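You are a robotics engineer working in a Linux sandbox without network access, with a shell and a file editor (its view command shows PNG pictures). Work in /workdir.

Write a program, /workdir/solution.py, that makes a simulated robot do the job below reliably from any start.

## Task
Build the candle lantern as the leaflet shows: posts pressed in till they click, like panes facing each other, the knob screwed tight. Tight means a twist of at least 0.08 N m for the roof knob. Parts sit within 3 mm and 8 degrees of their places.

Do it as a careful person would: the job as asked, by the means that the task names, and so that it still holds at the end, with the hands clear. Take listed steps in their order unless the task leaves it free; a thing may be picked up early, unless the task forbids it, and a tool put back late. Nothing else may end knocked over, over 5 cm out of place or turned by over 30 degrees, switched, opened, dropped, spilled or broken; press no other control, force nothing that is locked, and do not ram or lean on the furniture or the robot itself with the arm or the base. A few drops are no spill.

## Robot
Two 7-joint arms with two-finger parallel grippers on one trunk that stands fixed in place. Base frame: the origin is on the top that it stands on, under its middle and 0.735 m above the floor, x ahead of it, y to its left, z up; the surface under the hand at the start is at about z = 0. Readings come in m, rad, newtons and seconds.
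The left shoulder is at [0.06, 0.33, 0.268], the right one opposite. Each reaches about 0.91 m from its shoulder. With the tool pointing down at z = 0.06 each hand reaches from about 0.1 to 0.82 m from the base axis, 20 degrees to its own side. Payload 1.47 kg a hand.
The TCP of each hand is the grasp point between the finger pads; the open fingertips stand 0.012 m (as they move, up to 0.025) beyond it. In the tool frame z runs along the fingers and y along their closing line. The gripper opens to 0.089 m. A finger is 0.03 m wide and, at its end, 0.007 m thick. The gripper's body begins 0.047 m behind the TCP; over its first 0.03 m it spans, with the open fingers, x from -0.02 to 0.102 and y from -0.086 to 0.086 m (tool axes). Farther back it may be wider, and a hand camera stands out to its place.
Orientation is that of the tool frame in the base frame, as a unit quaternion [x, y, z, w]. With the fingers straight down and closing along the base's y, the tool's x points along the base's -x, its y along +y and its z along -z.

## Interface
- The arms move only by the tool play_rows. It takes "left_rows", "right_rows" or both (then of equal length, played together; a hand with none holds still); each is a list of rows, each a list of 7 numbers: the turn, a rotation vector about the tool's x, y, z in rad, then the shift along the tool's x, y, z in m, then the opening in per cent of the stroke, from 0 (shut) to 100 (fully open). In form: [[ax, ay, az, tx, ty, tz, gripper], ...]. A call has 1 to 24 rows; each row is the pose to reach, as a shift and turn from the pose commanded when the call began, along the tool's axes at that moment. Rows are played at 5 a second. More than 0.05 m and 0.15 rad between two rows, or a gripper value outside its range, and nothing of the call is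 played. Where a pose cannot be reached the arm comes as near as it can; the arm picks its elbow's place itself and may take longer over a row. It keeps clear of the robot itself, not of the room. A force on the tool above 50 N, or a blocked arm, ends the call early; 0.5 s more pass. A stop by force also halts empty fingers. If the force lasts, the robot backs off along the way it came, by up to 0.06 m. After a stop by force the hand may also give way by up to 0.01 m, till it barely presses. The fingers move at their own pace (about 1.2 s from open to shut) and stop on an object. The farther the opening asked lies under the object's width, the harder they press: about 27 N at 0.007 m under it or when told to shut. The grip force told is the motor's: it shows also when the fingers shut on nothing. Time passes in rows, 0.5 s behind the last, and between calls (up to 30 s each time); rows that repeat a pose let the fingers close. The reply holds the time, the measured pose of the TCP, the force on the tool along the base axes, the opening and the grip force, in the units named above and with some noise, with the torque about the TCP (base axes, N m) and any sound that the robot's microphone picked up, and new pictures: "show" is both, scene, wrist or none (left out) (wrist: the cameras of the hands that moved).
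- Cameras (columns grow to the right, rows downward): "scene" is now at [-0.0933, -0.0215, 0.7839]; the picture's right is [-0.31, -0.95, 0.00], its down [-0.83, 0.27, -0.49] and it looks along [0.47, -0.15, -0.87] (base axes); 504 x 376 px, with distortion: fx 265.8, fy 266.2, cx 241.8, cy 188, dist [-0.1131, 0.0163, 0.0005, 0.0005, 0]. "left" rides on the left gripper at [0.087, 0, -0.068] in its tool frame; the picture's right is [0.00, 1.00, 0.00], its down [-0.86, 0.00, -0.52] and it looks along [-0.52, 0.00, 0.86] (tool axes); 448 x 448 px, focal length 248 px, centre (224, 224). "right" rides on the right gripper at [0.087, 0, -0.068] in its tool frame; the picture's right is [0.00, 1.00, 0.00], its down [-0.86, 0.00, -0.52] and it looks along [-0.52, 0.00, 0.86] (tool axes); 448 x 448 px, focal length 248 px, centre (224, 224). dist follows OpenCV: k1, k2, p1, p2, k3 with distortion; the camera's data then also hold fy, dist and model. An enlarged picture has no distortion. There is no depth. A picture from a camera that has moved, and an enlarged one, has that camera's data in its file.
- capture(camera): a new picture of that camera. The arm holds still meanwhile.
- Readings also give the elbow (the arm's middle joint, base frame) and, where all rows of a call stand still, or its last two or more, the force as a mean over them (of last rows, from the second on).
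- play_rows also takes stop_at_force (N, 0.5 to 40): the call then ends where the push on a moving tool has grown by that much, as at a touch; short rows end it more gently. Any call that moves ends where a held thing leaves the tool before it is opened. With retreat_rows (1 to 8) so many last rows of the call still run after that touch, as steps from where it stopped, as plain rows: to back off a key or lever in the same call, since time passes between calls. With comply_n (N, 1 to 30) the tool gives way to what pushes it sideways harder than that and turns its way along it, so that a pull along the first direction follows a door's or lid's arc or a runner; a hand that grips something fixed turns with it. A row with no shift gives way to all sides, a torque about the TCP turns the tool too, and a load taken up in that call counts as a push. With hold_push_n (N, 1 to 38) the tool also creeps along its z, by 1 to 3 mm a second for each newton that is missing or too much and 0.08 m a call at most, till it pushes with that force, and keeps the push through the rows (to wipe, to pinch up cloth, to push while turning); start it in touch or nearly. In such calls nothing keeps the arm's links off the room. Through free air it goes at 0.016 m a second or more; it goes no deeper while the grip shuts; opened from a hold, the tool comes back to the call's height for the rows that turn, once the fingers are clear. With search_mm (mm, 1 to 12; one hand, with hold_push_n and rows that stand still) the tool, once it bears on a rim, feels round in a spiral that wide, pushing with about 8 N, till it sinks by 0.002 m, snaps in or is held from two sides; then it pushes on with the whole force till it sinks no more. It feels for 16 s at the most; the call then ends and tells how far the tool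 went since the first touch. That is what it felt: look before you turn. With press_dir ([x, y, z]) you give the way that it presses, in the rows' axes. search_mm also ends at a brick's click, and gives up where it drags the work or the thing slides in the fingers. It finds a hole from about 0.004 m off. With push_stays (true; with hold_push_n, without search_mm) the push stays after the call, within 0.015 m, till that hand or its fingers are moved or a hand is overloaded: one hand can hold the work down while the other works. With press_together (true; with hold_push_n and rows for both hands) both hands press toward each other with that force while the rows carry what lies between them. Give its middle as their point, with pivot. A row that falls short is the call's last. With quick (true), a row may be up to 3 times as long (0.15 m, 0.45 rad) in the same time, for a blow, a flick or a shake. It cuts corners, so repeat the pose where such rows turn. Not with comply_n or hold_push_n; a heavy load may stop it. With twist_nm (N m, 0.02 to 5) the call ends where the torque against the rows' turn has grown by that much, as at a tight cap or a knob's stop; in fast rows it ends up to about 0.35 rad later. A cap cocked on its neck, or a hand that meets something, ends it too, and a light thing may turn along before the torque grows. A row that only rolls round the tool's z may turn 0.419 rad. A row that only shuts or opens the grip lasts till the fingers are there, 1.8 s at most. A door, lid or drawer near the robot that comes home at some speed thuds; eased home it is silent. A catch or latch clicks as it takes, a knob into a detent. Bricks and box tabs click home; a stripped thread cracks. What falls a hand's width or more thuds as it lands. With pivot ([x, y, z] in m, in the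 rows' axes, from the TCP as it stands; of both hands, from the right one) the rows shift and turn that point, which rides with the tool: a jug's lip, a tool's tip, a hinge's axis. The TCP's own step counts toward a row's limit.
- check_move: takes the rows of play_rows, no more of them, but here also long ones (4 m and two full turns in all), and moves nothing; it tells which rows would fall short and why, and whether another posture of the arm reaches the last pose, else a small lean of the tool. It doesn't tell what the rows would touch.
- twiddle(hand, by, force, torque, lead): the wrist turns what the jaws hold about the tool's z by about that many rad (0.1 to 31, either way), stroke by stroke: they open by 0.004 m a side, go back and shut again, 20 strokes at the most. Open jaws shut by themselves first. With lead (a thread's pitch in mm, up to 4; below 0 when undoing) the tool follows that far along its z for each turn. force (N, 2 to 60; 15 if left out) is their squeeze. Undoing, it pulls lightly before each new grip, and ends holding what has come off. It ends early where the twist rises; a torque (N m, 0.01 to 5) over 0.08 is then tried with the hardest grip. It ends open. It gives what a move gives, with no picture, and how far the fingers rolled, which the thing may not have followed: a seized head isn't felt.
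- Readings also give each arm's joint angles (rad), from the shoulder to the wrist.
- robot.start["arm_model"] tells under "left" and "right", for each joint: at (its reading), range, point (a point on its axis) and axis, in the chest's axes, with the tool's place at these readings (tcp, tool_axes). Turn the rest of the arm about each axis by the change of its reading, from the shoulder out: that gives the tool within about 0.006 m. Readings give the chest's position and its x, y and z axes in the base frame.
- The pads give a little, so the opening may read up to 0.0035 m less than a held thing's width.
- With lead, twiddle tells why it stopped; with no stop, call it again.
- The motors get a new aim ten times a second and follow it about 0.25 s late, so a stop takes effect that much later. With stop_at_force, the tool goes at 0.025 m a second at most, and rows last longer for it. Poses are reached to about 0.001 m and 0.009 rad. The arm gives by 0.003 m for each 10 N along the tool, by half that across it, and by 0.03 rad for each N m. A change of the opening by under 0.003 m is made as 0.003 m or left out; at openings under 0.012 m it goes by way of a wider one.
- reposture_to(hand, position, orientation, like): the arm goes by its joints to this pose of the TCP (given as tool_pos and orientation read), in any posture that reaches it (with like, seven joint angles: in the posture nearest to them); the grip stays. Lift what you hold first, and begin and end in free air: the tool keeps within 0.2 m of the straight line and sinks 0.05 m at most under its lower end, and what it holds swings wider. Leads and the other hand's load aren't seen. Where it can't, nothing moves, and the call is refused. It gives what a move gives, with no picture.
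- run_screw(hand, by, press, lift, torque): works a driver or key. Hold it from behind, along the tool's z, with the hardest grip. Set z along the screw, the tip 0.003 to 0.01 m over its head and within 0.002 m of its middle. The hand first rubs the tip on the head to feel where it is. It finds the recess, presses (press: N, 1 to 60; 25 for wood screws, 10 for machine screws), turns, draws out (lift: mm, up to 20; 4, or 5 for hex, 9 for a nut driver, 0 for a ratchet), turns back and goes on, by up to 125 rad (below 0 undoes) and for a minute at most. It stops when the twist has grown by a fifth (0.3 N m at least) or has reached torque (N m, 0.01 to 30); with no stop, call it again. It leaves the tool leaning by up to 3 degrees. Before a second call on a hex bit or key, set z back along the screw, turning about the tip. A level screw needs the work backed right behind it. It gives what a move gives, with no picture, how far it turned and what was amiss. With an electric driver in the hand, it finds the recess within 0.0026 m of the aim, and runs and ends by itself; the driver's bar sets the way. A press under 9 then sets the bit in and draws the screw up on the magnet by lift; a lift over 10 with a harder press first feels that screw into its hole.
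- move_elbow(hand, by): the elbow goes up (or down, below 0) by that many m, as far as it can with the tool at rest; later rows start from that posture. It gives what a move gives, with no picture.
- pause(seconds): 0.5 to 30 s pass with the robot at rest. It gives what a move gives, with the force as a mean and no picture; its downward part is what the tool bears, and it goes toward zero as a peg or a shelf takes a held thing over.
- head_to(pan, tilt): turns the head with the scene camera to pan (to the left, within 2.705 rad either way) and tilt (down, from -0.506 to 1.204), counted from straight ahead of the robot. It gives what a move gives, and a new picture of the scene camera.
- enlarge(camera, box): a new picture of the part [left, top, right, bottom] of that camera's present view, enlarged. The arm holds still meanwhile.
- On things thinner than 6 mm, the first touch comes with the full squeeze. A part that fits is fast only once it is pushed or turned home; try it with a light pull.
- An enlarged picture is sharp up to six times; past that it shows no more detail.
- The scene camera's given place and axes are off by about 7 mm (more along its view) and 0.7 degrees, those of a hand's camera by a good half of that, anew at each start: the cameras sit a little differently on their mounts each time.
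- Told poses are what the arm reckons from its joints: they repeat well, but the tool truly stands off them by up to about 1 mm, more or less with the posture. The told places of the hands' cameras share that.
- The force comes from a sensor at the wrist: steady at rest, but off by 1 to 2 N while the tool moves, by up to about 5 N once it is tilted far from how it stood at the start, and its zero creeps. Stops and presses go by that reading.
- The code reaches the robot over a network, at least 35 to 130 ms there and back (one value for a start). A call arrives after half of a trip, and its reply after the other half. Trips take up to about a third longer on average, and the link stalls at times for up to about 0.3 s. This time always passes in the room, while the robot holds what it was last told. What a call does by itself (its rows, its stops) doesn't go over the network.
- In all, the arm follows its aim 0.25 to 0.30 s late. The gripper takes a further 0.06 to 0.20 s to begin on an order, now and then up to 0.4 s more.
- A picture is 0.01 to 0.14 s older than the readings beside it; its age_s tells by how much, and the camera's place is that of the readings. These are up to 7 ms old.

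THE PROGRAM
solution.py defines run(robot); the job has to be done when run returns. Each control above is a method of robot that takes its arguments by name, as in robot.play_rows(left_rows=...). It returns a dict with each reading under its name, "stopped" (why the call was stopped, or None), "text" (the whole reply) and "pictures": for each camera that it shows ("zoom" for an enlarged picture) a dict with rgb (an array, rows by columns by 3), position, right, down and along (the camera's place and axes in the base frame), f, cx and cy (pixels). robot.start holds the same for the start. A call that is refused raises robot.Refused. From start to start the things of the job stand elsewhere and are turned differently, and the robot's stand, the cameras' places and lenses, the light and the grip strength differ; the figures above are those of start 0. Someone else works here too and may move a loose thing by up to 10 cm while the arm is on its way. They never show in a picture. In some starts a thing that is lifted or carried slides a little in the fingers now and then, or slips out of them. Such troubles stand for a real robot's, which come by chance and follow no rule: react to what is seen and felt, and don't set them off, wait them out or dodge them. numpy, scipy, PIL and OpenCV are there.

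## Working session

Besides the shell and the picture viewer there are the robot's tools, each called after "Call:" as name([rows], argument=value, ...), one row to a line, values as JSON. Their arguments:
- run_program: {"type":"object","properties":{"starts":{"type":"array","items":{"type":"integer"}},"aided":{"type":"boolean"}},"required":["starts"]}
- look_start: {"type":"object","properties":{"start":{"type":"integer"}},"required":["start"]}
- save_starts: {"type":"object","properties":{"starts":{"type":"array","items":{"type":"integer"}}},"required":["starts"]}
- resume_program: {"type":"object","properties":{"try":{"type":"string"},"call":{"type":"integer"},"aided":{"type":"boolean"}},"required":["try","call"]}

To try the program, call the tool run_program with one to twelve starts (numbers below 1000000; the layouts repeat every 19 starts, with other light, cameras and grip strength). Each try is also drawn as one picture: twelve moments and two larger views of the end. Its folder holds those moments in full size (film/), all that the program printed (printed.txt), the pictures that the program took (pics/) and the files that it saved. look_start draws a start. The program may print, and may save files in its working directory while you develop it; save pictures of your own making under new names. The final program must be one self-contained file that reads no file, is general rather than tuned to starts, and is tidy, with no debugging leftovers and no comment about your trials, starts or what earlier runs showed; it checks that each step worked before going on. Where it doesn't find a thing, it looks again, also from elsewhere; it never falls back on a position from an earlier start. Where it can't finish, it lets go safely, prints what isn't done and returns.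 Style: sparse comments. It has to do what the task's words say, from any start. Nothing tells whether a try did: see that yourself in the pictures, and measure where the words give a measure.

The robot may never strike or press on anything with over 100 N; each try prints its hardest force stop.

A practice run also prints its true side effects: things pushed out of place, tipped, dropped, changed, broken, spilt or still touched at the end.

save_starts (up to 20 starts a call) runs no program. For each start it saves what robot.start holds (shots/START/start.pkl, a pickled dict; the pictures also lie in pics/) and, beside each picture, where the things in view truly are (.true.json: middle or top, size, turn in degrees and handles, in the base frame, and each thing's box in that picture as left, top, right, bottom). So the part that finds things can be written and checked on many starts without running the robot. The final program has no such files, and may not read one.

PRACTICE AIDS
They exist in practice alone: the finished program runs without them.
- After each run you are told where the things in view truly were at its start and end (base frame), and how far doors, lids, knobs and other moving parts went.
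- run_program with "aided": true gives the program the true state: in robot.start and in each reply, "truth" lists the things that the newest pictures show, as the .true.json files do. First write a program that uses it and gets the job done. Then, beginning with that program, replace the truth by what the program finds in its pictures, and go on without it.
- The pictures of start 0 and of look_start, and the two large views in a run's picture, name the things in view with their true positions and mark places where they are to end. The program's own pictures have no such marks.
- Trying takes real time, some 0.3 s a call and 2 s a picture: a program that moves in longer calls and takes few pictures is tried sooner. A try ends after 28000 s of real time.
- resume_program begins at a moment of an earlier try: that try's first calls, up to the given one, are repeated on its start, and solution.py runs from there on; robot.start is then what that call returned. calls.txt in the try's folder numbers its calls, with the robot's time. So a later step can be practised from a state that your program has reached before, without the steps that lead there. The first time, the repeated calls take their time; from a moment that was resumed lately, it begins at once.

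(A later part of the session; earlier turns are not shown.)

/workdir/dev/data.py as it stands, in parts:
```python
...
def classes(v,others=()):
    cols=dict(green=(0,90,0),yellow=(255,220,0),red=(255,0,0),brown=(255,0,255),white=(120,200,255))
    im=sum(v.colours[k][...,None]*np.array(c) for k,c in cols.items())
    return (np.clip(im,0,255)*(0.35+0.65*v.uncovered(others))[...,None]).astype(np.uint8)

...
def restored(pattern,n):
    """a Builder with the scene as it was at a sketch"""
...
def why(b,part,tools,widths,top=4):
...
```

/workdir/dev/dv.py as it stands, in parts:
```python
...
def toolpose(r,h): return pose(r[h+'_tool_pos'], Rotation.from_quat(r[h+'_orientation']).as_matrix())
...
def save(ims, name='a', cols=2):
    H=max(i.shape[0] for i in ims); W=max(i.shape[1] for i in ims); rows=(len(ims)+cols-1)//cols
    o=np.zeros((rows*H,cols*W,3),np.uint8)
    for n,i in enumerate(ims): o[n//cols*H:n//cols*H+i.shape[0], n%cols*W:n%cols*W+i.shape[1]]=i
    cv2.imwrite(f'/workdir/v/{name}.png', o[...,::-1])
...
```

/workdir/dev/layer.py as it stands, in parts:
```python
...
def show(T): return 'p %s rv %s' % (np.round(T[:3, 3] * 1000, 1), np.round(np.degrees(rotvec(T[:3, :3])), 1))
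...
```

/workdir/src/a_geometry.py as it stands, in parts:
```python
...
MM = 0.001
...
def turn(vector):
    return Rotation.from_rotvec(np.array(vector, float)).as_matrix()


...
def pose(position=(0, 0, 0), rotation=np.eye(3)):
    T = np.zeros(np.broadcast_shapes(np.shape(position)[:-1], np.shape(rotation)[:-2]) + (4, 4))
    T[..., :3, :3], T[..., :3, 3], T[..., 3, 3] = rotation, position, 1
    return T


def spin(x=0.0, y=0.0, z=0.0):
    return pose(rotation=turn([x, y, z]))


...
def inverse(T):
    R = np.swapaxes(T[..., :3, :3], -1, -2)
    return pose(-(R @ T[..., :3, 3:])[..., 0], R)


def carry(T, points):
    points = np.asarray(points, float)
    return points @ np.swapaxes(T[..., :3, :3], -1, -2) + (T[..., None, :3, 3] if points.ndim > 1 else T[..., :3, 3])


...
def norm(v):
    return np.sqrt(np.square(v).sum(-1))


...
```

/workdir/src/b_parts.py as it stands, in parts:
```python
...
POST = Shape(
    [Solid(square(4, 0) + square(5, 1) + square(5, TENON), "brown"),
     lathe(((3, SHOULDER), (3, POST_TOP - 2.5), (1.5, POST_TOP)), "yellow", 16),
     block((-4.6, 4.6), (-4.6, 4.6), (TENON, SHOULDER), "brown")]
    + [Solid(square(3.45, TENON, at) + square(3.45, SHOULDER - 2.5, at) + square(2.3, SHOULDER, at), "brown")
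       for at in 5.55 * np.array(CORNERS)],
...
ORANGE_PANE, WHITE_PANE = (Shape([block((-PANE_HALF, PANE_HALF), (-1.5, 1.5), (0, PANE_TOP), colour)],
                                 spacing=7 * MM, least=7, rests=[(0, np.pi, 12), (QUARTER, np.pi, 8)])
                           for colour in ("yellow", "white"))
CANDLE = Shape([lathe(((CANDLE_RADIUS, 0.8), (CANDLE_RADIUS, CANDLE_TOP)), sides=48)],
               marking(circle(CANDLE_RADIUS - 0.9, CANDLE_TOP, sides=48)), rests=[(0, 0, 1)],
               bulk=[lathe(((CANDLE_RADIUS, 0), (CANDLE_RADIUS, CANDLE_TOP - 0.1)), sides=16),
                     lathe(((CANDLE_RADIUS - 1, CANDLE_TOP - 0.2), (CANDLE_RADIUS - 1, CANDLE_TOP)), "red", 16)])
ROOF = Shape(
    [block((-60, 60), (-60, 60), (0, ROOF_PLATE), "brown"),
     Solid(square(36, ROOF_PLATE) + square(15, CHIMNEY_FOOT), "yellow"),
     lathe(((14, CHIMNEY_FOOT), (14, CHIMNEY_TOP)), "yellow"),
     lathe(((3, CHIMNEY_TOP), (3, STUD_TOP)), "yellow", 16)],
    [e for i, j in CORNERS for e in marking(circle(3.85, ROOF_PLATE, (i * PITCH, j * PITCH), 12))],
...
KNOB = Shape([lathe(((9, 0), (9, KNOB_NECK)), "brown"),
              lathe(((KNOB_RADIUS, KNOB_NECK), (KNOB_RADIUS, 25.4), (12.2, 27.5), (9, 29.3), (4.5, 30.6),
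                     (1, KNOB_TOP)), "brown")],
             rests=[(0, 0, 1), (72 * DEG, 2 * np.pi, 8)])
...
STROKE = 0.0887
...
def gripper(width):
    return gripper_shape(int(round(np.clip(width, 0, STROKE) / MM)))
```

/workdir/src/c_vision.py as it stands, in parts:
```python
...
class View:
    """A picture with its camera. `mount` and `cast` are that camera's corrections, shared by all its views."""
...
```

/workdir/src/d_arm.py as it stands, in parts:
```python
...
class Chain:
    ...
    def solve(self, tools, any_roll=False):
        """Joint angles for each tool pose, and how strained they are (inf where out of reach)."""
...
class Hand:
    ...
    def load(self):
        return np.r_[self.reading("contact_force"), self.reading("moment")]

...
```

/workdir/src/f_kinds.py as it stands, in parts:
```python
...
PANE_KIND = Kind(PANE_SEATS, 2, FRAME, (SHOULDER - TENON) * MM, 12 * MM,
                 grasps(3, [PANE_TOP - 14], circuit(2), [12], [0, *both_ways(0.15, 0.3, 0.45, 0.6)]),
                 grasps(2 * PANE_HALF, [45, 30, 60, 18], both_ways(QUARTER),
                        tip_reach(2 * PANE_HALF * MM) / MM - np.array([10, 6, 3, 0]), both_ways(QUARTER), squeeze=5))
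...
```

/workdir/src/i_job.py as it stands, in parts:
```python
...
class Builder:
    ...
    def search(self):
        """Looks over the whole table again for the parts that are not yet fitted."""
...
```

```bash
cd /workdir && grep -a -v "  find \|ease\|press \|feel\|plans \|found roof\|found knob\|  seat " runs/017_start57/log.txt | awk '/PART white/{c++} c>=1' | awk '/PART roof/{exit} {print}' | sed -e 's/  */ /g' | cut -c1-150
```

```text
 599 1568 PART white pane
 639 1618 found white pane p [469.2 -29.2 29.7] rv [ 2.3 -1.9 -91.7] support 0.18 TRUE off [-202. -66.4 21.2] tilt 3
 639 1620 found white pane p [466.3 -29.5 29.7] rv [ 0.8 -0.7 -91.6] support 0.16 TRUE off [-203.6 -66.5 21.2] tilt 3
 660 1638 sketch k031_find_white_pane
 660 1638 TROUBLE the white pane was not found
 695 1672 found white pane p [462.9 -53.2 11.5] rv [-0.5 -0.3 93.3] support 0.22 TRUE off [-206.5 -90.1 3. ] tilt 3
 695 1677 found white pane p [467.9 -28.5 30.1] rv [ 2.4 -0.6 -91.7] support 0.20 TRUE off [-202.8 -66.5 21.6] tilt 3
 716 1696 sketch k032_find_white_pane
 716 1696 TROUBLE the white pane was not found
 751 1730 found white pane p [460.8 -46.3 12.6] rv [ 1.2 0.2 95.3] support 0.24 TRUE off [-207.4 -83.8 4.1] tilt 3
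 751 1735 found white pane p [469.6 -28.2 30.8] rv [ 2. -1.7 -93. ] support 0.19 TRUE off [-201.5 -65.3 22.3] tilt 3
 770 1752 slant -0.14
 770 1752 found white pane p [441.9 -32.3 27.8] rv [65. 66.9 69.6] support 0.37 TRUE off [-177.8 -69.5 -26.7] tilt 3
 770 1752 sketch k033_find_white_pane
 770 1753 TROUBLE no hand can get at the white pane
 806 1788 found white pane p [469.4 -38.5 12.7] rv [ 0.1 0.9 93.5] support 0.18 TRUE off [-199. -75. 4.1] tilt 3
 806 1794 found white pane p [668.8 40.6 9.2] rv [3.3 0.1 0. ] support 0.50 TRUE off [-0.1 0.7 0.6] tilt 3
 825 1811 found white pane p [669.1 39.3 10. ] rv [ 3. -0. -0.5] support 0.65 TRUE off [ 0.1 -0.3 1.4] tilt 3
 825 1811 sketch k034_find_white_pane
 825 1811 plan white pane left cost 0.35 final p [ 0. -0. 97.] rv [-180. 0. 0.] -> base p [42. 0. 20.] rv [ -0. -0. -90.]
 830 1816 confirm white pane moved 0.9 support 0.74 p [669.5 39.9 10.3] rv [ 3.1 0.1 -0.2]
 830 1816 sketch k035_confirm_white_pane
 835 1820 at grasp [-0.11 0.25 0.17 -0.02 -0.09 -0.02] [-0.3 0. -0.2 -0.01 -0.05 0. ]
 836 1822 gripped 0.0027 24.8 [-0.3 0.3 -0.1 0. -0.04 0.01]
 844 1840 in hand white pane [ 4.77 -0.55 0.47 -0.11 -2.27 -0.05 8.42] support 0.54 0.73
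 844 1840 guide [ 0.76 -0.07 -0.19 0. 0. -0.03] support 0.54 p [508.7 -30.8 10.7] rv [-0. -0. -1.1]
 844 1840 sketch k036_hand_white_pane
 867 1895 BLOCKED 12.2 [-0.1 0.7 6.3 0.19 -0.03 0.03] [-0.004 -0.024 0. ]
 872 1910 BLOCKED 12.4 [-1. 0.4 5.8 -0.06 0. 0.01] [-0.009 0.013 0. ]
 876 1920 BLOCKED 12.7 [-0.5 -0.6 5.4 0.15 0.03 0.03] [ 0.001 -0.038 0. ]
 880 1930 BLOCKED 12.3 [-1.3 -0.1 6. 0.13 0.01 0.02] [-0.011 -0.025 0. ]
 884 1942 BLOCKED 12.4 [-0.2 -0.6 4.4 0.06 0. 0. ] [-0.002 -0.025 0. ]
 888 1952 BLOCKED 12.6 [-0.6 0.9 5.4 0.26 0.03 0.01] [-0. -0.042 0. ]
 893 1965 BLOCKED 12.2 [-1.1 1. 5.8 -0.05 0.06 0.03] [ 0. 0.016 -0. ]
 896 1973 BLOCKED 12.4 [-1.9 0. 4.5 0.09 0.04 0.07] [-0.017 -0.024 0. ]
 901 1985 in hand white pane [ 0.97 0.07 0.04 -0.51 1.24 0.1 3.66] support 0.63 0.63
 901 1985 guide [ 0.25 0.19 0.01 -0. 0. 0.16] support 0.53 p [509. -30.6 10.7] rv [-0. -0. -1.]
 901 1985 sketch k037_hand_white_pane
 907 2000 BLOCKED 114.1 [ 0.1 -0.6 6.2 0.17 0.01 -0.02] [ 0.004 -0.034 0. ]
 910 2008 BLOCKED 115.4 [ 0.3 0.5 4.9 0.34 -0.02 0. ] [ 0.003 -0.058 0. ]
 914 2018 BLOCKED 115.4 [ 0.5 0.6 5.4 0.28 -0.01 -0.01] [ 0.008 -0.04 0. ]
 918 2030 BLOCKED 115.0 [ 0.7 -0.3 6.2 0.24 -0.01 0.01] [ 0.009 -0.042 0. ]
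 922 2039 BLOCKED 115.2 [ 0.6 -0.5 6. 0.24 0.01 0.02] [ 0.012 -0.048 0. ]
 926 2049 BLOCKED 115.1 [ 1.2 0.5 6.1 0.33 -0.03 -0.02] [ 0.015 -0.046 0. ]
 931 2059 BLOCKED 114.4 [ 1.1 -0.1 5.1 0.22 -0.05 0.03] [ 0.012 -0.044 0. ]
 946 2094 BLOCKED 108.0 [ 2.9 -0.5 6.6 0.21 -0.04 0.04] [ 0.033 -0.032 0. ]
 950 2105 in hand white pane [ 4.25 -0.36 0.53 -0.33 -1.37 0.09 9.98] support 0.55 0.76
 950 2105 guide [ 0.31 1.24 -0.08 -0. 0. 0.75] support 0.57 p [509.3 -29.4 10.6] rv [-0. -0. -0.2]
 950 2105 sketch k038_hand_white_pane
 956 2119 BLOCKED 110.0 [ 0.7 0. 6.7 0.29 -0.01 -0.02] [ 0.011 -0.045 0. ]
 959 2127 BLOCKED 110.4 [0.2 0.3 5.3 0.24 0.02 0. ] [ 0.008 -0.044 0. ]
 963 2137 BLOCKED 110.5 [ 0.5 1. 5.6 0.28 0.05 -0.01] [ 0.019 -0.035 0. ]
 967 2147 BLOCKED 110.2 [ 0.9 0.1 5.2 0.29 -0.02 -0.02] [ 0.016 -0.057 0. ]
 971 2156 BLOCKED 110.3 [ 1. 0.2 5. 0.21 0. -0.01] [ 0.021 -0.042 0. ]
 975 2164 BLOCKED 110.2 [ 0.9 0.2 5. 0.19 0. -0.01] [ 0.02 -0.038 0. ]
 979 2172 BLOCKED 109.8 [ 0.4 1.1 4.7 0.26 0.04 -0.01] [ 0.019 -0.034 0. ]
 983 2183 BLOCKED 109.7 [ 0.9 0. 6.3 0.25 0.01 -0.02] [ 0.017 -0.044 0. ]
 983 2185 TROUBLE the white pane does not go in
 992 2200 in hand white pane [-3.93 0.73 -0.04 -0.09 1.45 -1.35 8.67] support 0.47 0.63
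 992 2200 sketch k039_hand_white_pane
 998 2210 BLOCKED 19.5 [ 0. -0.6 4.2 0.02 -0.2 -0.02] [-0.046 -0.016 0. ]
1001 2218 BLOCKED 19.5 [ 0.1 -0.4 5. -0.01 -0.19 -0.02] [-0.034 -0.002 0. ]
1005 2227 BLOCKED 19.5 [-0.7 -0.4 4.7 -0.06 -0.11 -0.01] [-0.039 0.008 0. ]
1010 2237 BLOCKED 19.4 [0.2 0. 5.8 0.03 0.08 0. ] [ 0.02 0. -0. ]
1014 2245 BLOCKED 19.6 [-1.3 -0.1 5.1 0.02 -0.06 0. ] [-0.041 -0.001 0. ]
1018 2253 BLOCKED 19.5 [-1.8 -0.2 6.3 0.04 0. 0. ] [-0.031 -0.005 0. ]
1022 2262 BLOCKED 19.2 [-0.5 -0.1 4.8 0.01 -0.14 -0.01] [-0.04 0.001 0. ]
1027 2272 BLOCKED 19.1 [ 0.3 -0.5 5.8 -0.03 0.06 0.02] [ 0.018 0.001 -0. ]
1028 2273 TROUBLE the white pane slipped out
1066 2308 found white pane p [478.3 -61.1 10.2] rv [-4.6 -1.4 82.8] support 0.22 TRUE off [-197. -39.1 48.6] tilt 90
1066 2314 slant -0.20
1066 2314 found white pane p [672.1 28.6 10.7] rv [88.7 0.2 0.7] support 0.61 TRUE off [ 0.6 -0.9 0.9] tilt 90
1083 2330 slant 0.31
1083 2330 found white pane p [671.1 29. 10.6] rv [89.9 0.7 0.6] support 0.74 TRUE off [-0.2 -0.5 -0.4] tilt 90
1083 2330 sketch k040_find_white_pane
1083 2330 plan white pane right cost 6.06 STAGE p [-0. 17.3 45. ] rv [ 69.3 69.3 -69.3] -> table p [420. -40. 250.] rv [ -0. 68.9 166.3]
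1097 2342 confirm white pane moved 1.3 support 0.68 p [670.8 28.9 9.4] rv [89.7 0.7 0.8]
1097 2342 sketch k041_confirm_white_pane
1104 2350 at grasp [-0.44 0.03 1.37 -0.21 0.01 0.25] [-0.3 -0.1 -0.1 0. -0.06 -0.01]
1106 2355 gripped 0.0737 16.1 [ 0.8 0.3 1.4 0.06 -0.03 -0.04]
1117 2374 in hand white pane [ 0.3 0.16 -0.35 0.11 -0.01 -0.02 0.11] support 0.79 0.80
1117 2374 sketch k042_hand_white_pane
1124 2385 confirm white pane moved 3.1 support 0.57 p [417.4 -41.4 250.3] rv [ 0.2 69. 165.5]
1124 2385 sketch k043_confirm_white_pane
1129 2392 at grasp [-0.51 0.36 -0.26 -0.04 -0.16 0.14] [-0.6 0.5 0.1 -0.04 -0.06 0.08]
1131 2394 gripped 0.0032 24.9 [-0.6 1. 0.2 0.03 -0.01 0.12]
1147 2417 in hand white pane [ 2.2 0.41 -0.39 -0.01 0.9 0.16 -2.6 ] support 0.62 0.62
1147 2417 guide [ 0.64 1.69 0.04 -0. -0. 0.12] support 0.55 p [509.9 -27.7 10.7] rv [-0. -0. -0.1]
1147 2417 sketch k044_hand_white_pane
1170 2468 lowered [ 0.15 -0.35 1.81 1.58 0.01 -0.16] [-1. 0.1 5.5 0.2 0.1 0.03] 
1174 2476 confirm white pane moved 2.0 support 0.90 p [553.8 -27.8 30.9] rv [ 0.9 -1. -90.3]
1174 2476 sketch k045_confirm_white_pane
1174 2476 PART white pane
1190 2490 slant -0.04
1190 2490 found white pane p [486.5 10.6 30.9] rv [89.4 -3.6 4. ] support 0.55 TRUE off [-64.3 -9.9 -47.6] tilt 0
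1190 2490 sketch k046_find_white_pane
1190 2491 TROUBLE no hand can get at the white pane
1205 2504 slant 0.10
1205 2504 found white pane p [486.8 -88.7 31.8] rv [ -3.8 126.2 124.9] support 0.40 TRUE off [-64.2 -10.2 -47.7] tilt 0
1205 2504 sketch k047_find_white_pane
1205 2505 TROUBLE no hand can get at the white pane
1215 2512 slant -0.08
1215 2512 found white pane p [486.3 -89.2 31.1] rv [ -0.8 126.3 126.6] support 0.44 TRUE off [-64.3 -10.7 -47.8] tilt 0
1215 2512 sketch k048_find_white_pane
1215 2513 TROUBLE no hand can get at the white pane
1248 2540 found white pane p [784.5 -90.7 25.5] rv [ 4.3 -0.8 1. ] support 0.33 TRUE off [-0.2 -2.4 16.8] tilt 4
1266 2550 found white pane p [784.2 -90.8 26.7] rv [ 3.6 -0.1 -0.2] support 0.42 TRUE off [ 0.1 -1.9 18.1] tilt 4
1266 2550 sketch k049_find_white_pane
1266 2551 plan white pane right cost 1.59 final p [-3.5 0. 96.5] rv [178. -0. 26.9] -> base p [-42. 0. 20.] rv [ 0. 0. 90.]
1276 2556 confirm white pane moved 1.3 support 0.57 p [784.7 -90.9 26.6] rv [ 3.6 0.3 -0.2]
1276 2556 sketch k050_confirm_white_pane
1282 2560 at grasp [ 0.08 -0.04 0.71 0.01 0.06 -0. ] [-0.5 0.1 0.2 -0.04 -0.07 0. ]
1283 2561 gripped 0.0027 25.0 [-0.5 0.7 0.2 -0.01 -0.05 0.02]
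1291 2572 in hand white pane [ 0.07 0.06 0.1 0.02 -0.49 -0.03 10.48] support 0.64 0.75
1291 2572 guide [-0.83 -0.92 -0.48 -0. -0. 0.16] support 0.46 p [509.1 -28.6 10.2] rv [-0. -0. 0.1]
1291 2572 sketch k051_hand_white_pane
1312 2606 lowered [ 0.99 0.86 5.93 -0.59 -0.15 -0.07] [-1.4 0.1 5.6 -0.21 0.03 0. ] 
1316 2612 confirm white pane moved 0.9 support 0.97 p [467.2 -28.2 29.9] rv [-0.1 0.2 90.2]
1316 2612 sketch k052_confirm_white_pane
```

```bash
cd /workdir && grep -a -v "ease\|press \|feel" runs/017_start46/log.txt | awk '$1>=877 && $1<=1000' | grep -v "support 0.[01]" | sed -e 's/  */ /g' | cut -c1-150 | head -40; grep -a "found\|calib" runs/017_start57/log.txt | head -22 | sed -e 's/  */ /g' | cut -c1-150; grep -a "find white" runs/017_start57/log.txt | head -12 | sed -e 's/  */ /g' | cut -c1-150
```

```text
 877 1805 find knob p [ 365. -110.1 8.9] rv [ 2.6 -0.3 6. ] gain 1615 ratio 0.45 support 0.35
 877 1805 find knob p [ 363.8 -107.5 8.5] rv [ 9.7 0.6 34.9] gain 1779 ratio 0.49 support 0.36
 877 1805 find knob p [ 366.3 -125.8 17.5] rv [ 5.8 -104.7 -138.5] gain 1474 ratio 0.42 support 0.30
 877 1805 find knob p [ 365.3 -126.9 21.2] rv [-24.1 110.8 121.8] gain 1524 ratio 0.44 support 0.27
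 877 1805 find knob p [350.8 -97.3 17.3] rv [66.2 28.8 42. ] gain 1081 ratio 0.31 support 0.24
 877 1806 find knob p [ 360.3 -106.1 12.2] rv [21.2 12.8 39. ] gain 1697 ratio 0.47 support 0.32
 877 1806 find knob p [ 379.5 -103.2 18. ] rv [ 67.4 -37.1 -48.5] gain 1153 ratio 0.36 support 0.27
 877 1806 find knob p [364.2 -99.8 16.5] rv [49.9 2.1 -6.4] gain 1293 ratio 0.36 support 0.28
 877 1806 found knob p [ 363.8 -107.5 10.5] rv [ 9.7 0.6 34.9] support 0.36 TRUE off [-1.3 1.1 0.8] tilt 151
 894 1822 find knob p [ 364.1 -109. 9.6] rv [ 7.1 0.3 35.6] gain 872 ratio 0.57 support 0.21
 894 1823 find knob p [370.3 -94.2 15. ] rv [ 57.7 -4. -12. ] gain 923 ratio 0.60 support 0.22
 894 1823 find knob p [ 380.8 -109.3 17.7] rv [ 56. -56. -74.9] gain 885 ratio 0.62 support 0.27
 894 1823 find knob p [ 382.5 -106.9 22.4] rv [ 71. -64.2 -61.8] gain 961 ratio 0.67 support 0.21
 894 1823 find knob p [358.1 -94. 15.1] rv [59.7 6.1 30. ] gain 922 ratio 0.63 support 0.26
 894 1823 find knob p [ 363.8 -109.2 9.5] rv [ 6.7 2.5 32.6] gain 857 ratio 0.56 support 0.21
 894 1823 find knob p [ 367.8 -105.3 14.5] rv [30.3 -9.9 12.4] gain 814 ratio 0.56 support 0.21
 894 1823 sketch k050_find_knob
 894 1823 TROUBLE the knob was not found
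 933 1864 find knob p [ 364.6 -109.9 9. ] rv [2.6 0.6 0.9] gain 1627 ratio 0.45 support 0.36
 933 1864 find knob p [ 363.9 -108.4 8.9] rv [ 6.7 1.7 17.9] gain 1770 ratio 0.48 support 0.35
 933 1864 find knob p [ 377.5 -101. 17.1] rv [ 66.4 -28.7 -40.1] gain 1194 ratio 0.35 support 0.22
 933 1864 find knob p [ 368.1 -100.5 16.2] rv [ 45.9 -2. -35.9] gain 1316 ratio 0.35 support 0.27
 933 1865 find knob p [ 366. -125.5 18.2] rv [ 4.8 -105.3 -139.7] gain 1298 ratio 0.37 support 0.31
 933 1865 find knob p [ 365. -126.4 21.3] rv [-23.9 108.9 120.2] gain 1484 ratio 0.42 support 0.28
 933 1865 find knob p [358. -99.3 17. ] rv [66.5 18. 27.3] gain 1307 ratio 0.37 support 0.21
 933 1865 find knob p [ 356.3 -102.1 17.5] rv [56.8 25.2 37.8] gain 1312 ratio 0.36 support 0.24
 933 1865 found knob p [ 363.9 -108.4 10. ] rv [ 6.7 1.7 17.9] support 0.35 TRUE off [-1.3 0.9 0.4] tilt 151
 953 1883 find knob p [ 365.7 -109.9 9.5] rv [ 3.8 1.4 18. ] gain 1023 ratio 0.67 support 0.24
 953 1883 find knob p [ 366.3 -107.7 9.1] rv [-1.4 -2.9 12.7] gain 878 ratio 0.58 support 0.21
 953 1883 find knob p [ 366.3 -104.6 10. ] rv [ 13.7 4.7 -23.8] gain 1036 ratio 0.66 support 0.21
 953 1883 find knob p [ 380.6 -110.7 18.3] rv [ 54.7 -55.8 -80.2] gain 915 ratio 0.64 support 0.25
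 953 1883 find knob p [ 382.4 -115.7 20.8] rv [ 51.5 -82.9 -81. ] gain 1005 ratio 0.69 support 0.22
 953 1883 find knob p [ 357. -123.4 16.1] rv [ 21.2 88.4 130.6] gain 873 ratio 0.62 support 0.24
 953 1883 find knob p [ 361.4 -125. 17. ] rv [ -8.1 91.4 126.4] gain 902 ratio 0.62 support 0.20
 953 1883 sketch k051_find_knob
 953 1883 TROUBLE the knob was not found
 987 1921 find knob p [ 364.9 -110.2 9. ] rv [ 2.5 0.2 -1.3] gain 1536 ratio 0.43 support 0.36
 987 1921 find knob p [ 364.2 -107.4 8.6] rv [ 9.6 0.8 13.9] gain 1679 ratio 0.46 support 0.34
 987 1921 find knob p [ 367.6 -125.2 17.2] rv [ 10.2 -102.2 -135.8] gain 1417 ratio 0.40 support 0.29
 987 1921 find knob p [ 365.1 -126. 18.4] rv [-26.5 96.6 125.5] gain 1321 ratio 0.37 support 0.31
 42 36 found board p [506.8 -20.5 0. ] rv [ 0. 0. -0.1] support 0.56 
 42 38 found leaflet p [818.7 262.9 0. ] rv [-0. -0. 4.8] support 0.57 
 42 41 found roof p [249. -82.6 9.6] rv [ 0.5 0. -0. ] support 0.42 TRUE off [-1. -2.9 0.6] tilt 0
 42 43 found base p [508.4 -31.1 9. ] rv [-0. -0. -0.2] support 0.42 TRUE off [-1.6 -1.1 -3. ] tilt 0
 67 69 calibrated right p [509.9 -30.6 8.2] rv [-0. -0. 0.1] p [ 1.4 -3.6 -1.9] rv [-0.3 0. 0.1] 0.64
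 101 110 calibrated left p [510.1 -30.5 10.1] rv [-0. -0. -0.2] p [-2.7 1.4 0.1] rv [-0.1 0. -0.1] 0.61
 101 116 found board p [509.9 -20.7 0. ] rv [-0. -0. -0.] support 0.73 
 101 120 found leaflet p [820.5 263. 0. ] rv [-0. 0. 4.9] support 0.51 
 101 129 found roof p [249.6 -80.8 9.1] rv [ 0. 0. -0.] support 0.60 TRUE off [-0.4 -0.9 0.1] tilt 0
 101 179 found post p [268.6 55.7 10.2] rv [ 0.5 0.7 -0.8] support 0.31 TRUE off [-0.7 0.1 -0.8] tilt 0
 101 222 found post p [329.1 55.8 9.5] rv [0.5 0. 3.1] support 0.31 TRUE off [-0.8 0.2 -1.5] tilt 0
 101 263 found post p [208.5 55.7 10. ] rv [0.5 0.7 0.6] support 0.32 TRUE off [-0.8 0.2 -1. ] tilt 0
 101 302 found post p [390. 55.8 9.3] rv [ 0.3 -0.1 1.2] support 0.31 TRUE off [-0.1 0.5 -1.7] tilt 0
 101 309 found orange pane p [671.8 -92.9 10. ] rv [ 0.5 -1.5 0.6] support 0.41 TRUE off [ 0.5 -1.3 0.5] tilt 2
 101 312 found orange pane p [785.7 40.3 11. ] rv [ 2.5 -2. 0.1] support 0.43 TRUE off [-1. 0.1 1.4] tilt 2
 101 322 found candle p [384.8 -50.4 9.2] rv [-0. -0.6 18. ] support 0.64 TRUE off [-0.3 -0.4 -0.3] tilt 0
 101 328 found knob p [ 374. -131.3 9.4] rv [-0.2 2.3 12.7] support 0.53 TRUE off [-0.4 -1.2 -0.2] tilt 0
 142 376 found candle p [384.4 -50.7 10.2] rv [ -0.7 0.4 -22.4] support 0.51 TRUE off [-0.6 -0.6 0.7] tilt 0
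 177 457 found post p [270.3 54.9 11.7] rv [-0.1 0.1 -0.1] support 0.79 TRUE off [ 0.3 -0. 0.7] tilt 0
 228 586 found post p [330.2 54.4 11.8] rv [-0.1 -0.1 -0.4] support 0.77 TRUE off [ 0.1 -0.4 0.8] tilt 0
 276 721 found post p [210.4 54.6 12.1] rv [-0.1 -0. -0.3] support 0.75 TRUE off [ 0.4 -0.2 1.1] tilt 0
 327 858 found post p [389.8 54.8 11.6] rv [-0.1 0. -0. ] support 0.79 TRUE off [-0.2 -0.1 0.6] tilt 0
 101 316 find white pane p [ 614.8 -298.1 1.6] rv [70.5 67.4 68. ] gain 6655 ratio 0.62 support 0.09
 101 316 find white pane p [ 632.9 -287.2 30.6] rv [21.9 89.3 36.1] gain 7681 ratio 0.59 support 0.05
 101 317 find white pane p [ 665.9 -262.1 -0.7] rv [-0.1 0.5 7.8] gain 6708 ratio 0.73 support 0.04
 101 317 find white pane p [ 672.1 -256.4 0.2] rv [ 9.5 -1. 7. ] gain 7039 ratio 0.67 support 0.03
 101 317 find white pane p [ 646.8 -300. 1.3] rv [71. 66.4 66.3] gain 6839 ratio 0.66 support 0.07
 101 317 find white pane p [ 631.8 -283.2 9.3] rv [59.2 71.5 59.4] gain 7458 ratio 0.58 support 0.05
 101 317 find white pane p [ 640.2 -213.7 0.5] rv [1.2 0.6 4.7] gain 6332 ratio 0.70 support 0.07
 101 318 find white pane p [ 643. -209.2 3.3] rv [ 6.5 -3.4 1.8] gain 6604 ratio 0.65 support 0.08
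 101 320 find white pane p [ 614.8 -298.1 1.6] rv [70.5 67.4 68. ] gain 6655 ratio 0.62 support 0.09
 101 320 find white pane p [ 632.9 -287.2 30.6] rv [21.9 89.3 36.1] gain 7681 ratio 0.59 support 0.05
 101 320 find white pane p [ 665.9 -262.1 -0.7] rv [-0.1 0.5 7.8] gain 6708 ratio 0.73 support 0.04
 101 320 find white pane p [ 672.1 -256.4 0.2] rv [ 9.5 -1. 7. ] gain 7039 ratio 0.67 support 0.03
```

```bash
cd /workdir/dev && cat > ov.py <<'E'
from data import *
import json
def overview(run, first=0, count=6):
    """the survey's pictures of a run, with the mounts and casts it ended up with"""
    cal={}
    for f in sorted(glob.glob(f'/workdir/runs/{run}/k*.pkl')):
        d=pickle.load(open(f,'rb'))
        for v in d['views']:
            for side,h in zip(('left','right'),d['hands']):
                if norm(toolpose(h,side)[:3,3]-v['tool'][:3,3])<1e-6: cal[side]=(v['mount'],v['cast'],inverse(v['tool'])@v['told']) if side not in cal else cal[side]
        if len(cal)==2: break
    fs=[f for f in sorted(glob.glob(f'/workdir/runs/{run}/pics/*.json'),key=lambda f:int(os.path.basename(f).split('_')[0])) if f.endswith(('left.json','right.json')) and int(os.path.basename(f).split('_')[0])>first][:count]
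    V=[]
    for f in fs:
        j=json.load(open(f)); j['rgb']=cv2.imread(f[:-5]+'.png')[...,::-1].copy(); m,c,l=cal['left' if 'left' in f else 'right']
        v=View(j,m,c); v.covers=[(gripper(STROKE),v.told@inverse(l))]; V.append(v)
    return V
E
python3 - <<'E'
from ov import *
V=overview('017_start57'); print([v.cast for v in V[::3]])
V=[V[1],V[2],V[4],V[5]]
save([v.rgb for v in V]+[classes(v) for v in V],cols=4)
E
```

```text
[array([-0.007,  0.   ,  0.03 ]), array([-0.0365,  0.    ,  0.0539])]
```

View /workdir/v/a.png

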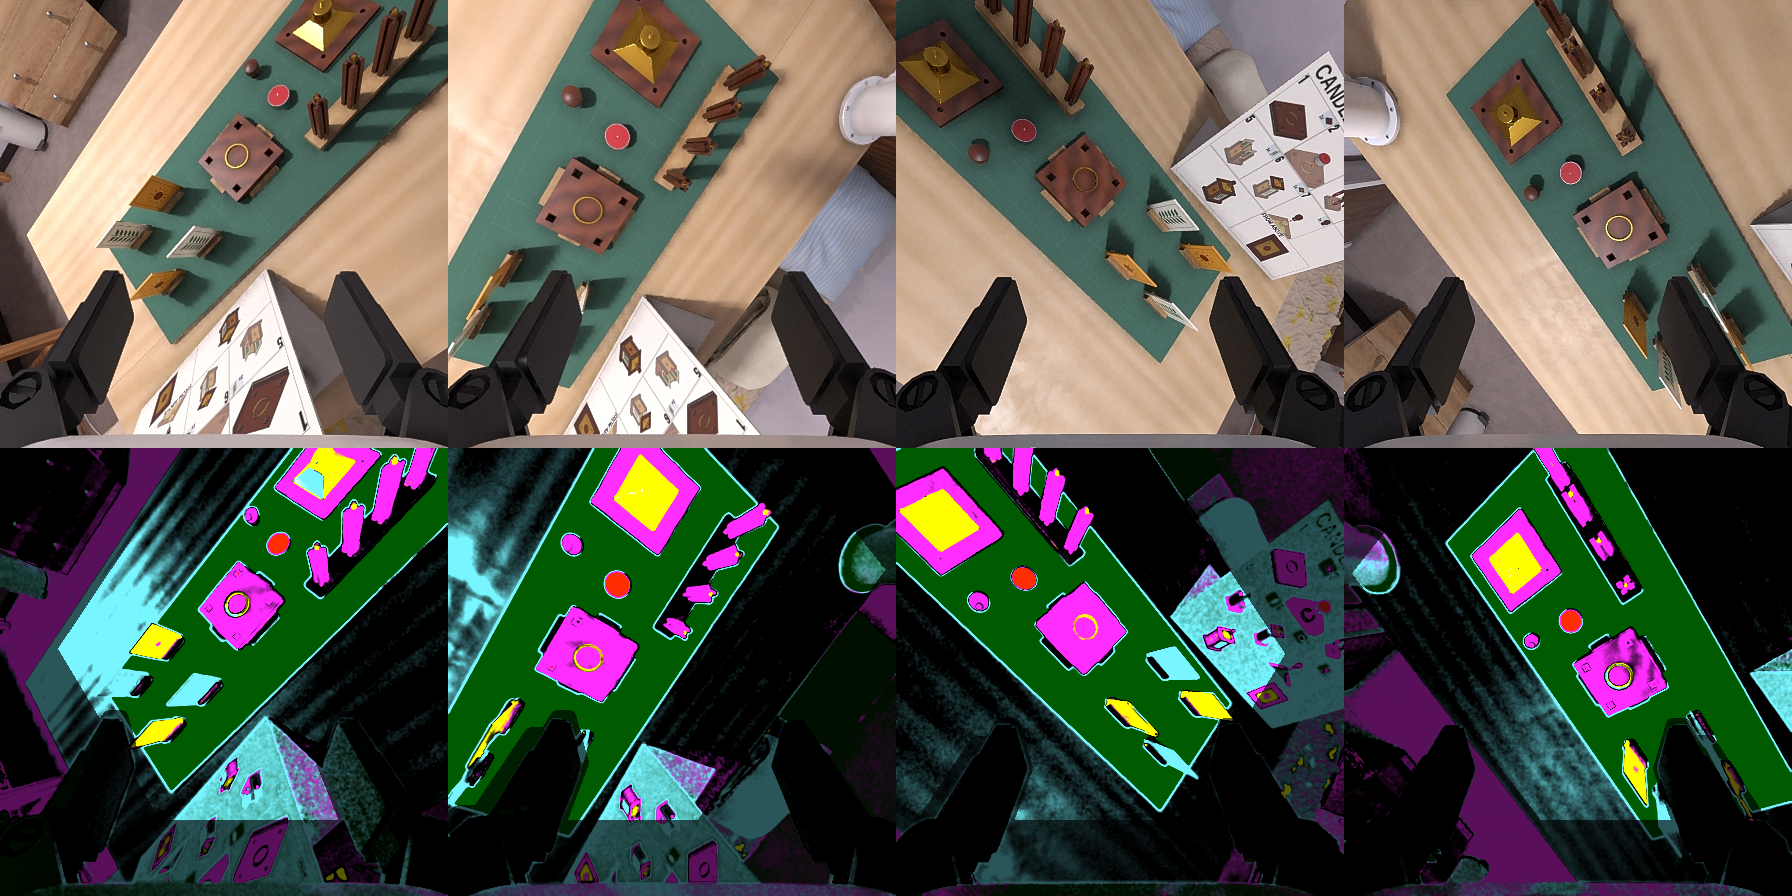

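```bash
cd /workdir && python3 - <<'E'
import glob,re,collections,numpy as np
conf=collections.defaultdict(list); hand=collections.defaultdict(list); low=collections.defaultdict(list); pre=collections.defaultdict(list); found=collections.defaultdict(list)
for f in sorted(glob.glob('runs/01[67]_*/log.txt')):
    last=None; after=False
    for l in open(f,errors='ignore'):
        m=re.search(r'in hand (.*?) \[(.*)\] support (\S+) (\S+)',l)
        if m: last=(m[1],np.array(m[2].split(),float),float(m[3]),float(m[4])); hand[m[1]].append((max(last[2:]),f[5:16]))
        if ' sketch ' in l and '_hand_' in l: sk=l.split()[-1]
        m=re.search(r'lowered \[(.*?)\]',l)
        if m:
            v=np.array(m[1].split(),float); after=True; low[last[0]].append(v)
            if abs(last[1][6])>3 and 'pane' in last[0] or 'pane' in last[0] and abs(v[2])>1.5: print(f[5:16],sk[:4],last[0],last[1],last[2:], 'lowered',v[:3])
        m=re.search(r'confirm (.*?) moved (\S+) support (\S+)',l)
        if m: (conf if after else pre)[m[1]].append(float(m[3])); after=False
        m=re.search(r'found (.*?) p .* support (\S+)',l)
        if m: lf=(m[1],float(m[2]))
        if re.search(r' plan ',l): found[lf[0]].append(lf[1])
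        if re.search(r' plan ',l): after=False
for k in conf: print(k,'after',np.sort(conf[k])[:6],np.median(conf[k]),'| before',np.sort(pre[k])[:6],np.median(pre[k]),'| found',np.sort(found[k])[:5],np.median(found[k]))
for k in hand: print(k,'hand',[a for a,b in sorted(hand[k])[:6]],np.median([a for a,b in hand[k]]),'| lowered xy',np.sort(np.hypot(*np.array(low[k])[:,:2].T))[-4:].round(1),'z',np.sort(np.array(low[k])[:,2])[[0,1,-2,-1]],'tilt',np.sort(np.hypot(*np.array(low[k])[:,3:5].T))[-3:].round(1))
E
```

```text
016_start22 k023 orange pane [ 0.21 -0.03  0.02 -0.1   0.01 -0.07  3.7 ] (0.66, 0.69) lowered [0.09 0.59 0.52]
016_start31 k039 white pane [-0.35 -0.16  0.   -0.04  0.45 -0.21  5.53] (0.69, 0.72) lowered [-0.07  0.3   0.59]
016_start32 k029 orange pane [-0.03  0.26  0.28 -0.04  0.18 -0.13  5.8 ] (0.59, 0.73) lowered [ 0.08 -0.57  0.2 ]
016_start34 k035 white pane [ 1.23 -0.05  0.07 -0.01 -0.43  0.16 -0.37] (0.83, 0.84) lowered [0.28 0.83 4.08]
017_start20 k031 white pane [ 0.35 -0.26  0.1   0.38  0.6   0.23  8.81] (0.34, 0.44) lowered [9.14 0.42 1.92]
017_start35 k035 white pane [-0.28 -0.19 -0.04 -0.09 -0.74  0.06 -0.01] (0.75, 0.77) lowered [ 0.34 -0.4   2.14]
017_start36 k035 white pane [ 0.46 -0.38  0.01  0.02  0.01 -0.13 -0.04] (0.86, 0.86) lowered [-0.06 -0.74  1.54]
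017_start46 k034 white pane [ 1.12 -0.28  0.01  0.02  0.27 -0.18  2.79] (0.79, 0.79) lowered [1.09 0.12 1.77]
017_start52 k039 white pane [ 0.64 -0.03  0.   -0.11 -0.93 -0.15 -2.81] (0.73, 0.73) lowered [0.18 0.35 2.79]
017_start56 k027 orange pane [ 0.25  0.09 -0.    0.05 -0.11  0.08 -0.13] (0.84, 0.85) lowered [ 0.28 -0.83  2.43]
017_start56 k033 white pane [-1.03 -0.2   1.16 -0.46 -2.44 -0.06 18.11] (0.62, 0.79) lowered [ 1.46  0.19 -0.13]
017_start56 k037 white pane [ 0.34 -0.11  0.    0.05  0.25 -0.32 -0.36] (0.75, 0.75) lowered [-0.82 -0.33  2.9 ]
017_start57 k025 orange pane [ 1.49  0.81  1.24 -0.2   2.57 -1.08 16.35] (0.27, 0.71) lowered [0.07 0.21 3.46]
017_start57 k044 white pane [ 2.2   0.41 -0.39 -0.01  0.9   0.16 -2.6 ] (0.62, 0.62) lowered [ 0.15 -0.35  1.81]
017_start57 k051 white pane [ 0.07  0.06  0.1   0.02 -0.49 -0.03 10.48] (0.64, 0.75) lowered [0.99 0.86 5.93]
candle after [0.63 0.64 0.67 0.69 0.7  0.7 ] 0.735 | before [0.09 0.69 0.69 0.69 0.72 0.73] 0.785 | found [0.47 0.48 0.48 0.49 0.49] 0.56
post after [0.61 0.62 0.62 0.62 0.62 0.62] 0.68 | before [0.6  0.62 0.62 0.62 0.63 0.63] 0.67 | found [0.49 0.57 0.57 0.59 0.61] 0.71
orange pane after [0.75 0.75 0.77 0.77 0.78 0.78] 0.835 | before [0.59 0.67 0.67 0.68 0.69 0.71] 0.825 | found [0.49 0.5  0.53 0.54 0.55] 0.685
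white pane after [0.38 0.63 0.65 0.67 0.71 0.72] 0.855 | before [0.45 0.53 0.57 0.57 0.58 0.58] 0.77 | found [0.35 0.42 0.45 0.45 0.46] 0.61
roof after [0.63 0.63 0.64 0.65 0.65 0.66] 0.67 | before [0.09 0.62 0.65 0.65 0.65 0.65] 0.68 | found [0.51 0.54 0.57 0.57 0.58] 0.61
knob after [0.5  0.56 0.58 0.58 0.58 0.58] 0.6 | before [0.09 0.45 0.46 0.53 0.55 0.58] 0.625 | found [0.35 0.39 0.4  0.42 0.43] 0.51
candle hand [0.64, 0.67, 0.67, 0.69, 0.7, 0.7] 0.77 | lowered xy [0.9 0.9 1.  1. ] z [-0.73 -0.55  0.69  0.78] tilt [0.4 0.5 0.7]
post hand [0.53, 0.53, 0.54, 0.55, 0.55, 0.55] 0.62 | lowered xy [1.1 1.2 1.3 1.8] z [-0.27 -0.16  1.85  2.01] tilt [0.9 1.3 1.4]
orange pane hand [0.63, 0.63, 0.64, 0.64, 0.64, 0.65] 0.76 | lowered xy [1.1 1.2 1.2 1.6] z [-0.43 -0.43  2.43  3.46] tilt [1.1 1.1 1.1]
white pane hand [0.44, 0.58, 0.61, 0.62, 0.63, 0.63] 0.75 | lowered xy [1.3 1.4 1.5 9.1] z [-1.21 -0.95  4.08  5.93] tilt [1.4 1.6 3.6]
roof hand [0.6, 0.61, 0.61, 0.62, 0.63, 0.63] 0.645 | lowered xy [0.9 1.  1.  1.1] z [-1.07 -1.01  1.55  1.69] tilt [0.5 0.5 0.5]
knob hand [0.36, 0.53, 0.54, 0.55, 0.56, 0.56] 0.58 | lowered xy [0.9 0.9 1.  1.2] z [0.04 4.98 7.69 8.16] tilt [0.5 0.5 0.6]
```

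```bash
cd /workdir/dev && cat > hands.py <<'E'
from dv import *
import re
SH={'candle':CANDLE,'post':POST,'orange pane':ORANGE_PANE,'white pane':WHITE_PANE,'roof':ROOF,'knob':KNOB}
def cases(pattern='01[67]_*'):
    """in-hand sketches: run, sketch, name, grasp, fitted step, supports, height at which it was lowered"""
    out=[]
    for f in sorted(glob.glob(f'/workdir/runs/{pattern}/log.txt')):
        for l in open(f,errors='ignore'):
            m=re.search(r' plan (.*?) (left|right) cost \S+ (\S+) p \[(.*?)\] rv \[(.*?)\]',l)
            if m: g=pose(np.array(m[4].split(),float)*MM,turn(np.radians(np.array(m[5].split(),float)))); fit=m[3]=='final'
            m=re.search(r'in hand (.*?) \[(.*)\] support (\S+) (\S+)',l)
            if m: c=dict(run=f.split('/')[-2],name=m[1],grasp=g,fit=fit,step=np.array(m[2].split(),float),sup=(float(m[3]),float(m[4])),low=np.nan); out.append(c)
            if ' sketch ' in l and '_hand_' in l: c['k']=l.split()[-1][:4]
            m=re.search(r'lowered \[(.*?)\]',l)
            if m: c['low']=float(m[1].split()[2])
    return out
E
python3 - <<'E'
from hands import *
for c in cases():
    if 'pane' not in c['name'] and (abs(c['step'][6])>2.5 or max(c['sup'])<0.45): print(c['run'],c['k'],c['name'],c['step'].round(1),c['sup'],c['low'],c['fit'])
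ims=[]
for r,k in (('017_start57','k036'),('017_start57','k037'),('017_start57','k038'),('017_start56','k033')):
    ims.append(cv2.imread(glob.glob(f'../runs/{r}/{k}*.jpg')[0])[...,::-1])
save(ims,cols=2)
E
```

```text
016_start30 k045 roof [-0.4 -0.4  0.  -0.1  0.8  1.6  4.9] (0.58, 0.64) 1.44 True
016_start32 k045 knob [-1.2  0.2  0.5  0.3  0.5 -0.7  0.3] (0.34, 0.36) 0.04 False
016_start34 k011 post [-0.   0.   0.   0.3 -0.   0.2  4. ] (0.64, 0.64) 1.38 True
017_start54 k039 roof [ 0.1  0.3  0.  -0.4  0.7  1.9  5.3] (0.59, 0.66) 0.58 True
```

View /workdir/v/a.png

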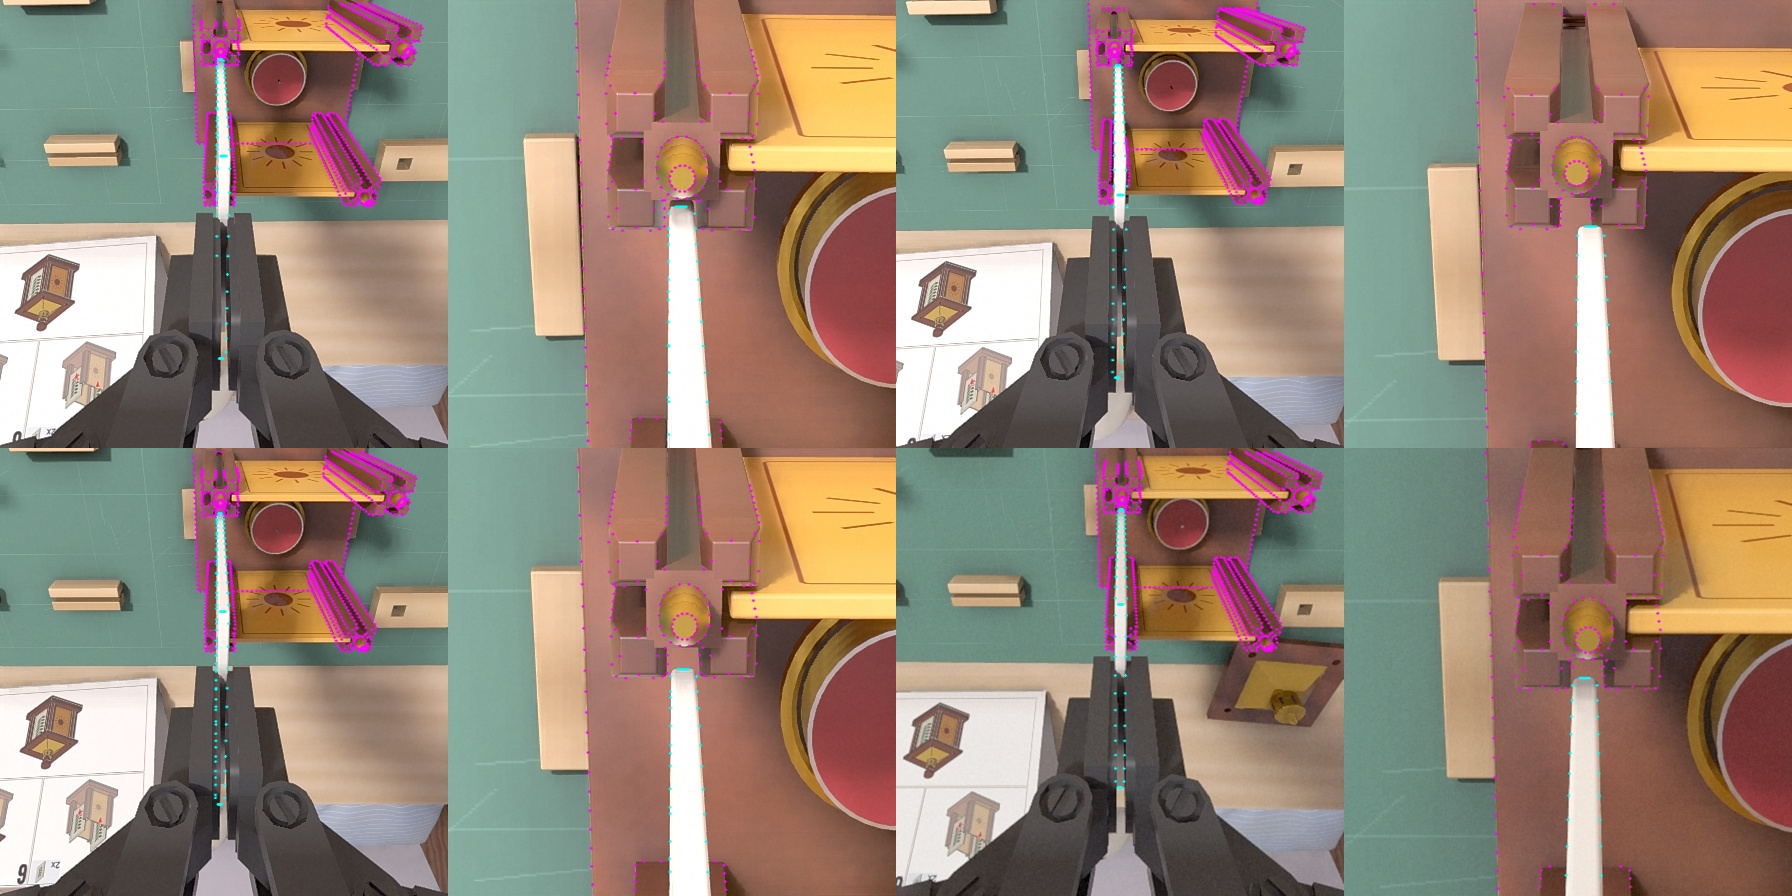

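```bash
cd /workdir/dev && python3 - <<'E'
from data import *
b,V,d=restored('017_start20/k035',20); sc=b.scene
part=sc.panes[3]; part.pose=d['poses'][0]; sc.panes[2].pose=None; sc.panes[2].seat=None
print(show(part.pose), carry(part.pose,[(0,0,0.099)]))
g=PANE_KIND.upright
why(b,part,part.pose@g.tools,[g.width,g.width+8*MM])
print('--- park')
for h in b.hands:
    s=h.outward
    print(h.side,'range7',h.chain.low[6],h.chain.high[6])
    P=[pose((0.38, s*0.53, 0.34)) @ spin(z=s*1.7) @ spin(y=np.pi)]
    for x,y,z,a,t in ((0.38,0.53,0.34,-1.4,0.35),(0.34,0.5,0.34,-1.3,0.4),(0.3,0.48,0.34,-1.2,0.4),(0.3,0.48,0.34,-1.2,0.6)):
        P.append(pose((x,s*y,z))@spin(z=s*a)@spin(y=np.pi-t))
    j,st=h.chain.solve(np.array(P))
    for T,jj,ss in zip(P,j,st):
        loc=carry(inverse(T@h.lens),[(0.46,-0.03,0.14),(0.46,-0.03,0.26),(0.7,-0.03,0.06),(0.42,0,0.27)])
        print(jj.round(2),round(ss,2),(loc[:,:2]/loc[:,2:]*248+224).round().tolist(),(T@h.lens)[:3,3].round(2))
E
```

```text
p [529.73 -28.45  13.98] rv [-10.21  -8.77  81.88] [[ 0.5088 -0.0254  0.1107]]
left reachable 18 of 18 best room [10.2 10.2  8.3  8.3] strain [0.   0.01 0.   0.  ] tool z [ 0.23  0.12 -0.97] x [-0.1  -0.98 -0.14]
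right reachable 18 of 18 best room [10.2 10.2  8.3  8.3] strain [0.01 0.01 0.11 0.  ] tool z [ 0.23  0.12 -0.97] x [-0.1  -0.98 -0.14]
--- park
left range7 -2.80433 2.80433
[-0.56 -0.34  0.    2.06 -0.    1.42 -2.  ] 0.0 [[339.0, 7786.0], [240.0, 1224.0], [-1577.0, -4281.0], [162.0, 1232.0]] [0.39 0.44 0.41]
[-0.75 -0.21  0.    1.94  0.29  1.6   0.97] 0.0 [[217.0, 312.0], [216.0, 362.0], [296.0, 290.0], [201.0, 364.0]] [0.36 0.63 0.37]
[-0.81 -0.38  0.    2.11  0.34  1.62  1.02] 0.0 [[213.0, 298.0], [212.0, 347.0], [290.0, 279.0], [198.0, 349.0]] [0.31 0.6  0.37]
[-0.87 -0.55  0.    2.24  0.35  1.65  1.07] 0.0 [[210.0, 296.0], [208.0, 346.0], [284.0, 281.0], [195.0, 348.0]] [0.26 0.58 0.37]
[-0.99 -0.46  0.    2.21  0.48  1.75  0.95] 0.0 [[210.0, 253.0], [209.0, 299.0], [283.0, 237.0], [197.0, 301.0]] [0.26 0.58 0.35]
right range7 -2.80433 2.80433
[-0.56 -0.34  0.    2.06  0.    1.42 -2.  ] 0.0 [[492.0, -9025.0], [183.0, 1435.0], [1168.0, -1896.0], [289.0, 1237.0]] [ 0.39 -0.44  0.41]
[-0.75 -0.21  0.    1.94  0.29  1.6   0.97] 0.0 [[226.0, 304.0], [227.0, 357.0], [143.0, 282.0], [246.0, 364.0]] [ 0.36 -0.63  0.38]
[-0.8  -0.38  0.    2.11  0.34  1.62  1.02] 0.0 [[228.0, 289.0], [229.0, 342.0], [147.0, 271.0], [249.0, 349.0]] [ 0.31 -0.6   0.37]
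[-0.87 -0.55  0.    2.24  0.35  1.65  1.07] 0.0 [[229.0, 288.0], [230.0, 341.0], [152.0, 273.0], [252.0, 347.0]] [ 0.26 -0.58  0.37]
[-0.99 -0.46  0.    2.21  0.48  1.75  0.95] 0.0 [[229.0, 246.0], [230.0, 295.0], [153.0, 230.0], [250.0, 300.0]] [ 0.26 -0.58  0.35]
```

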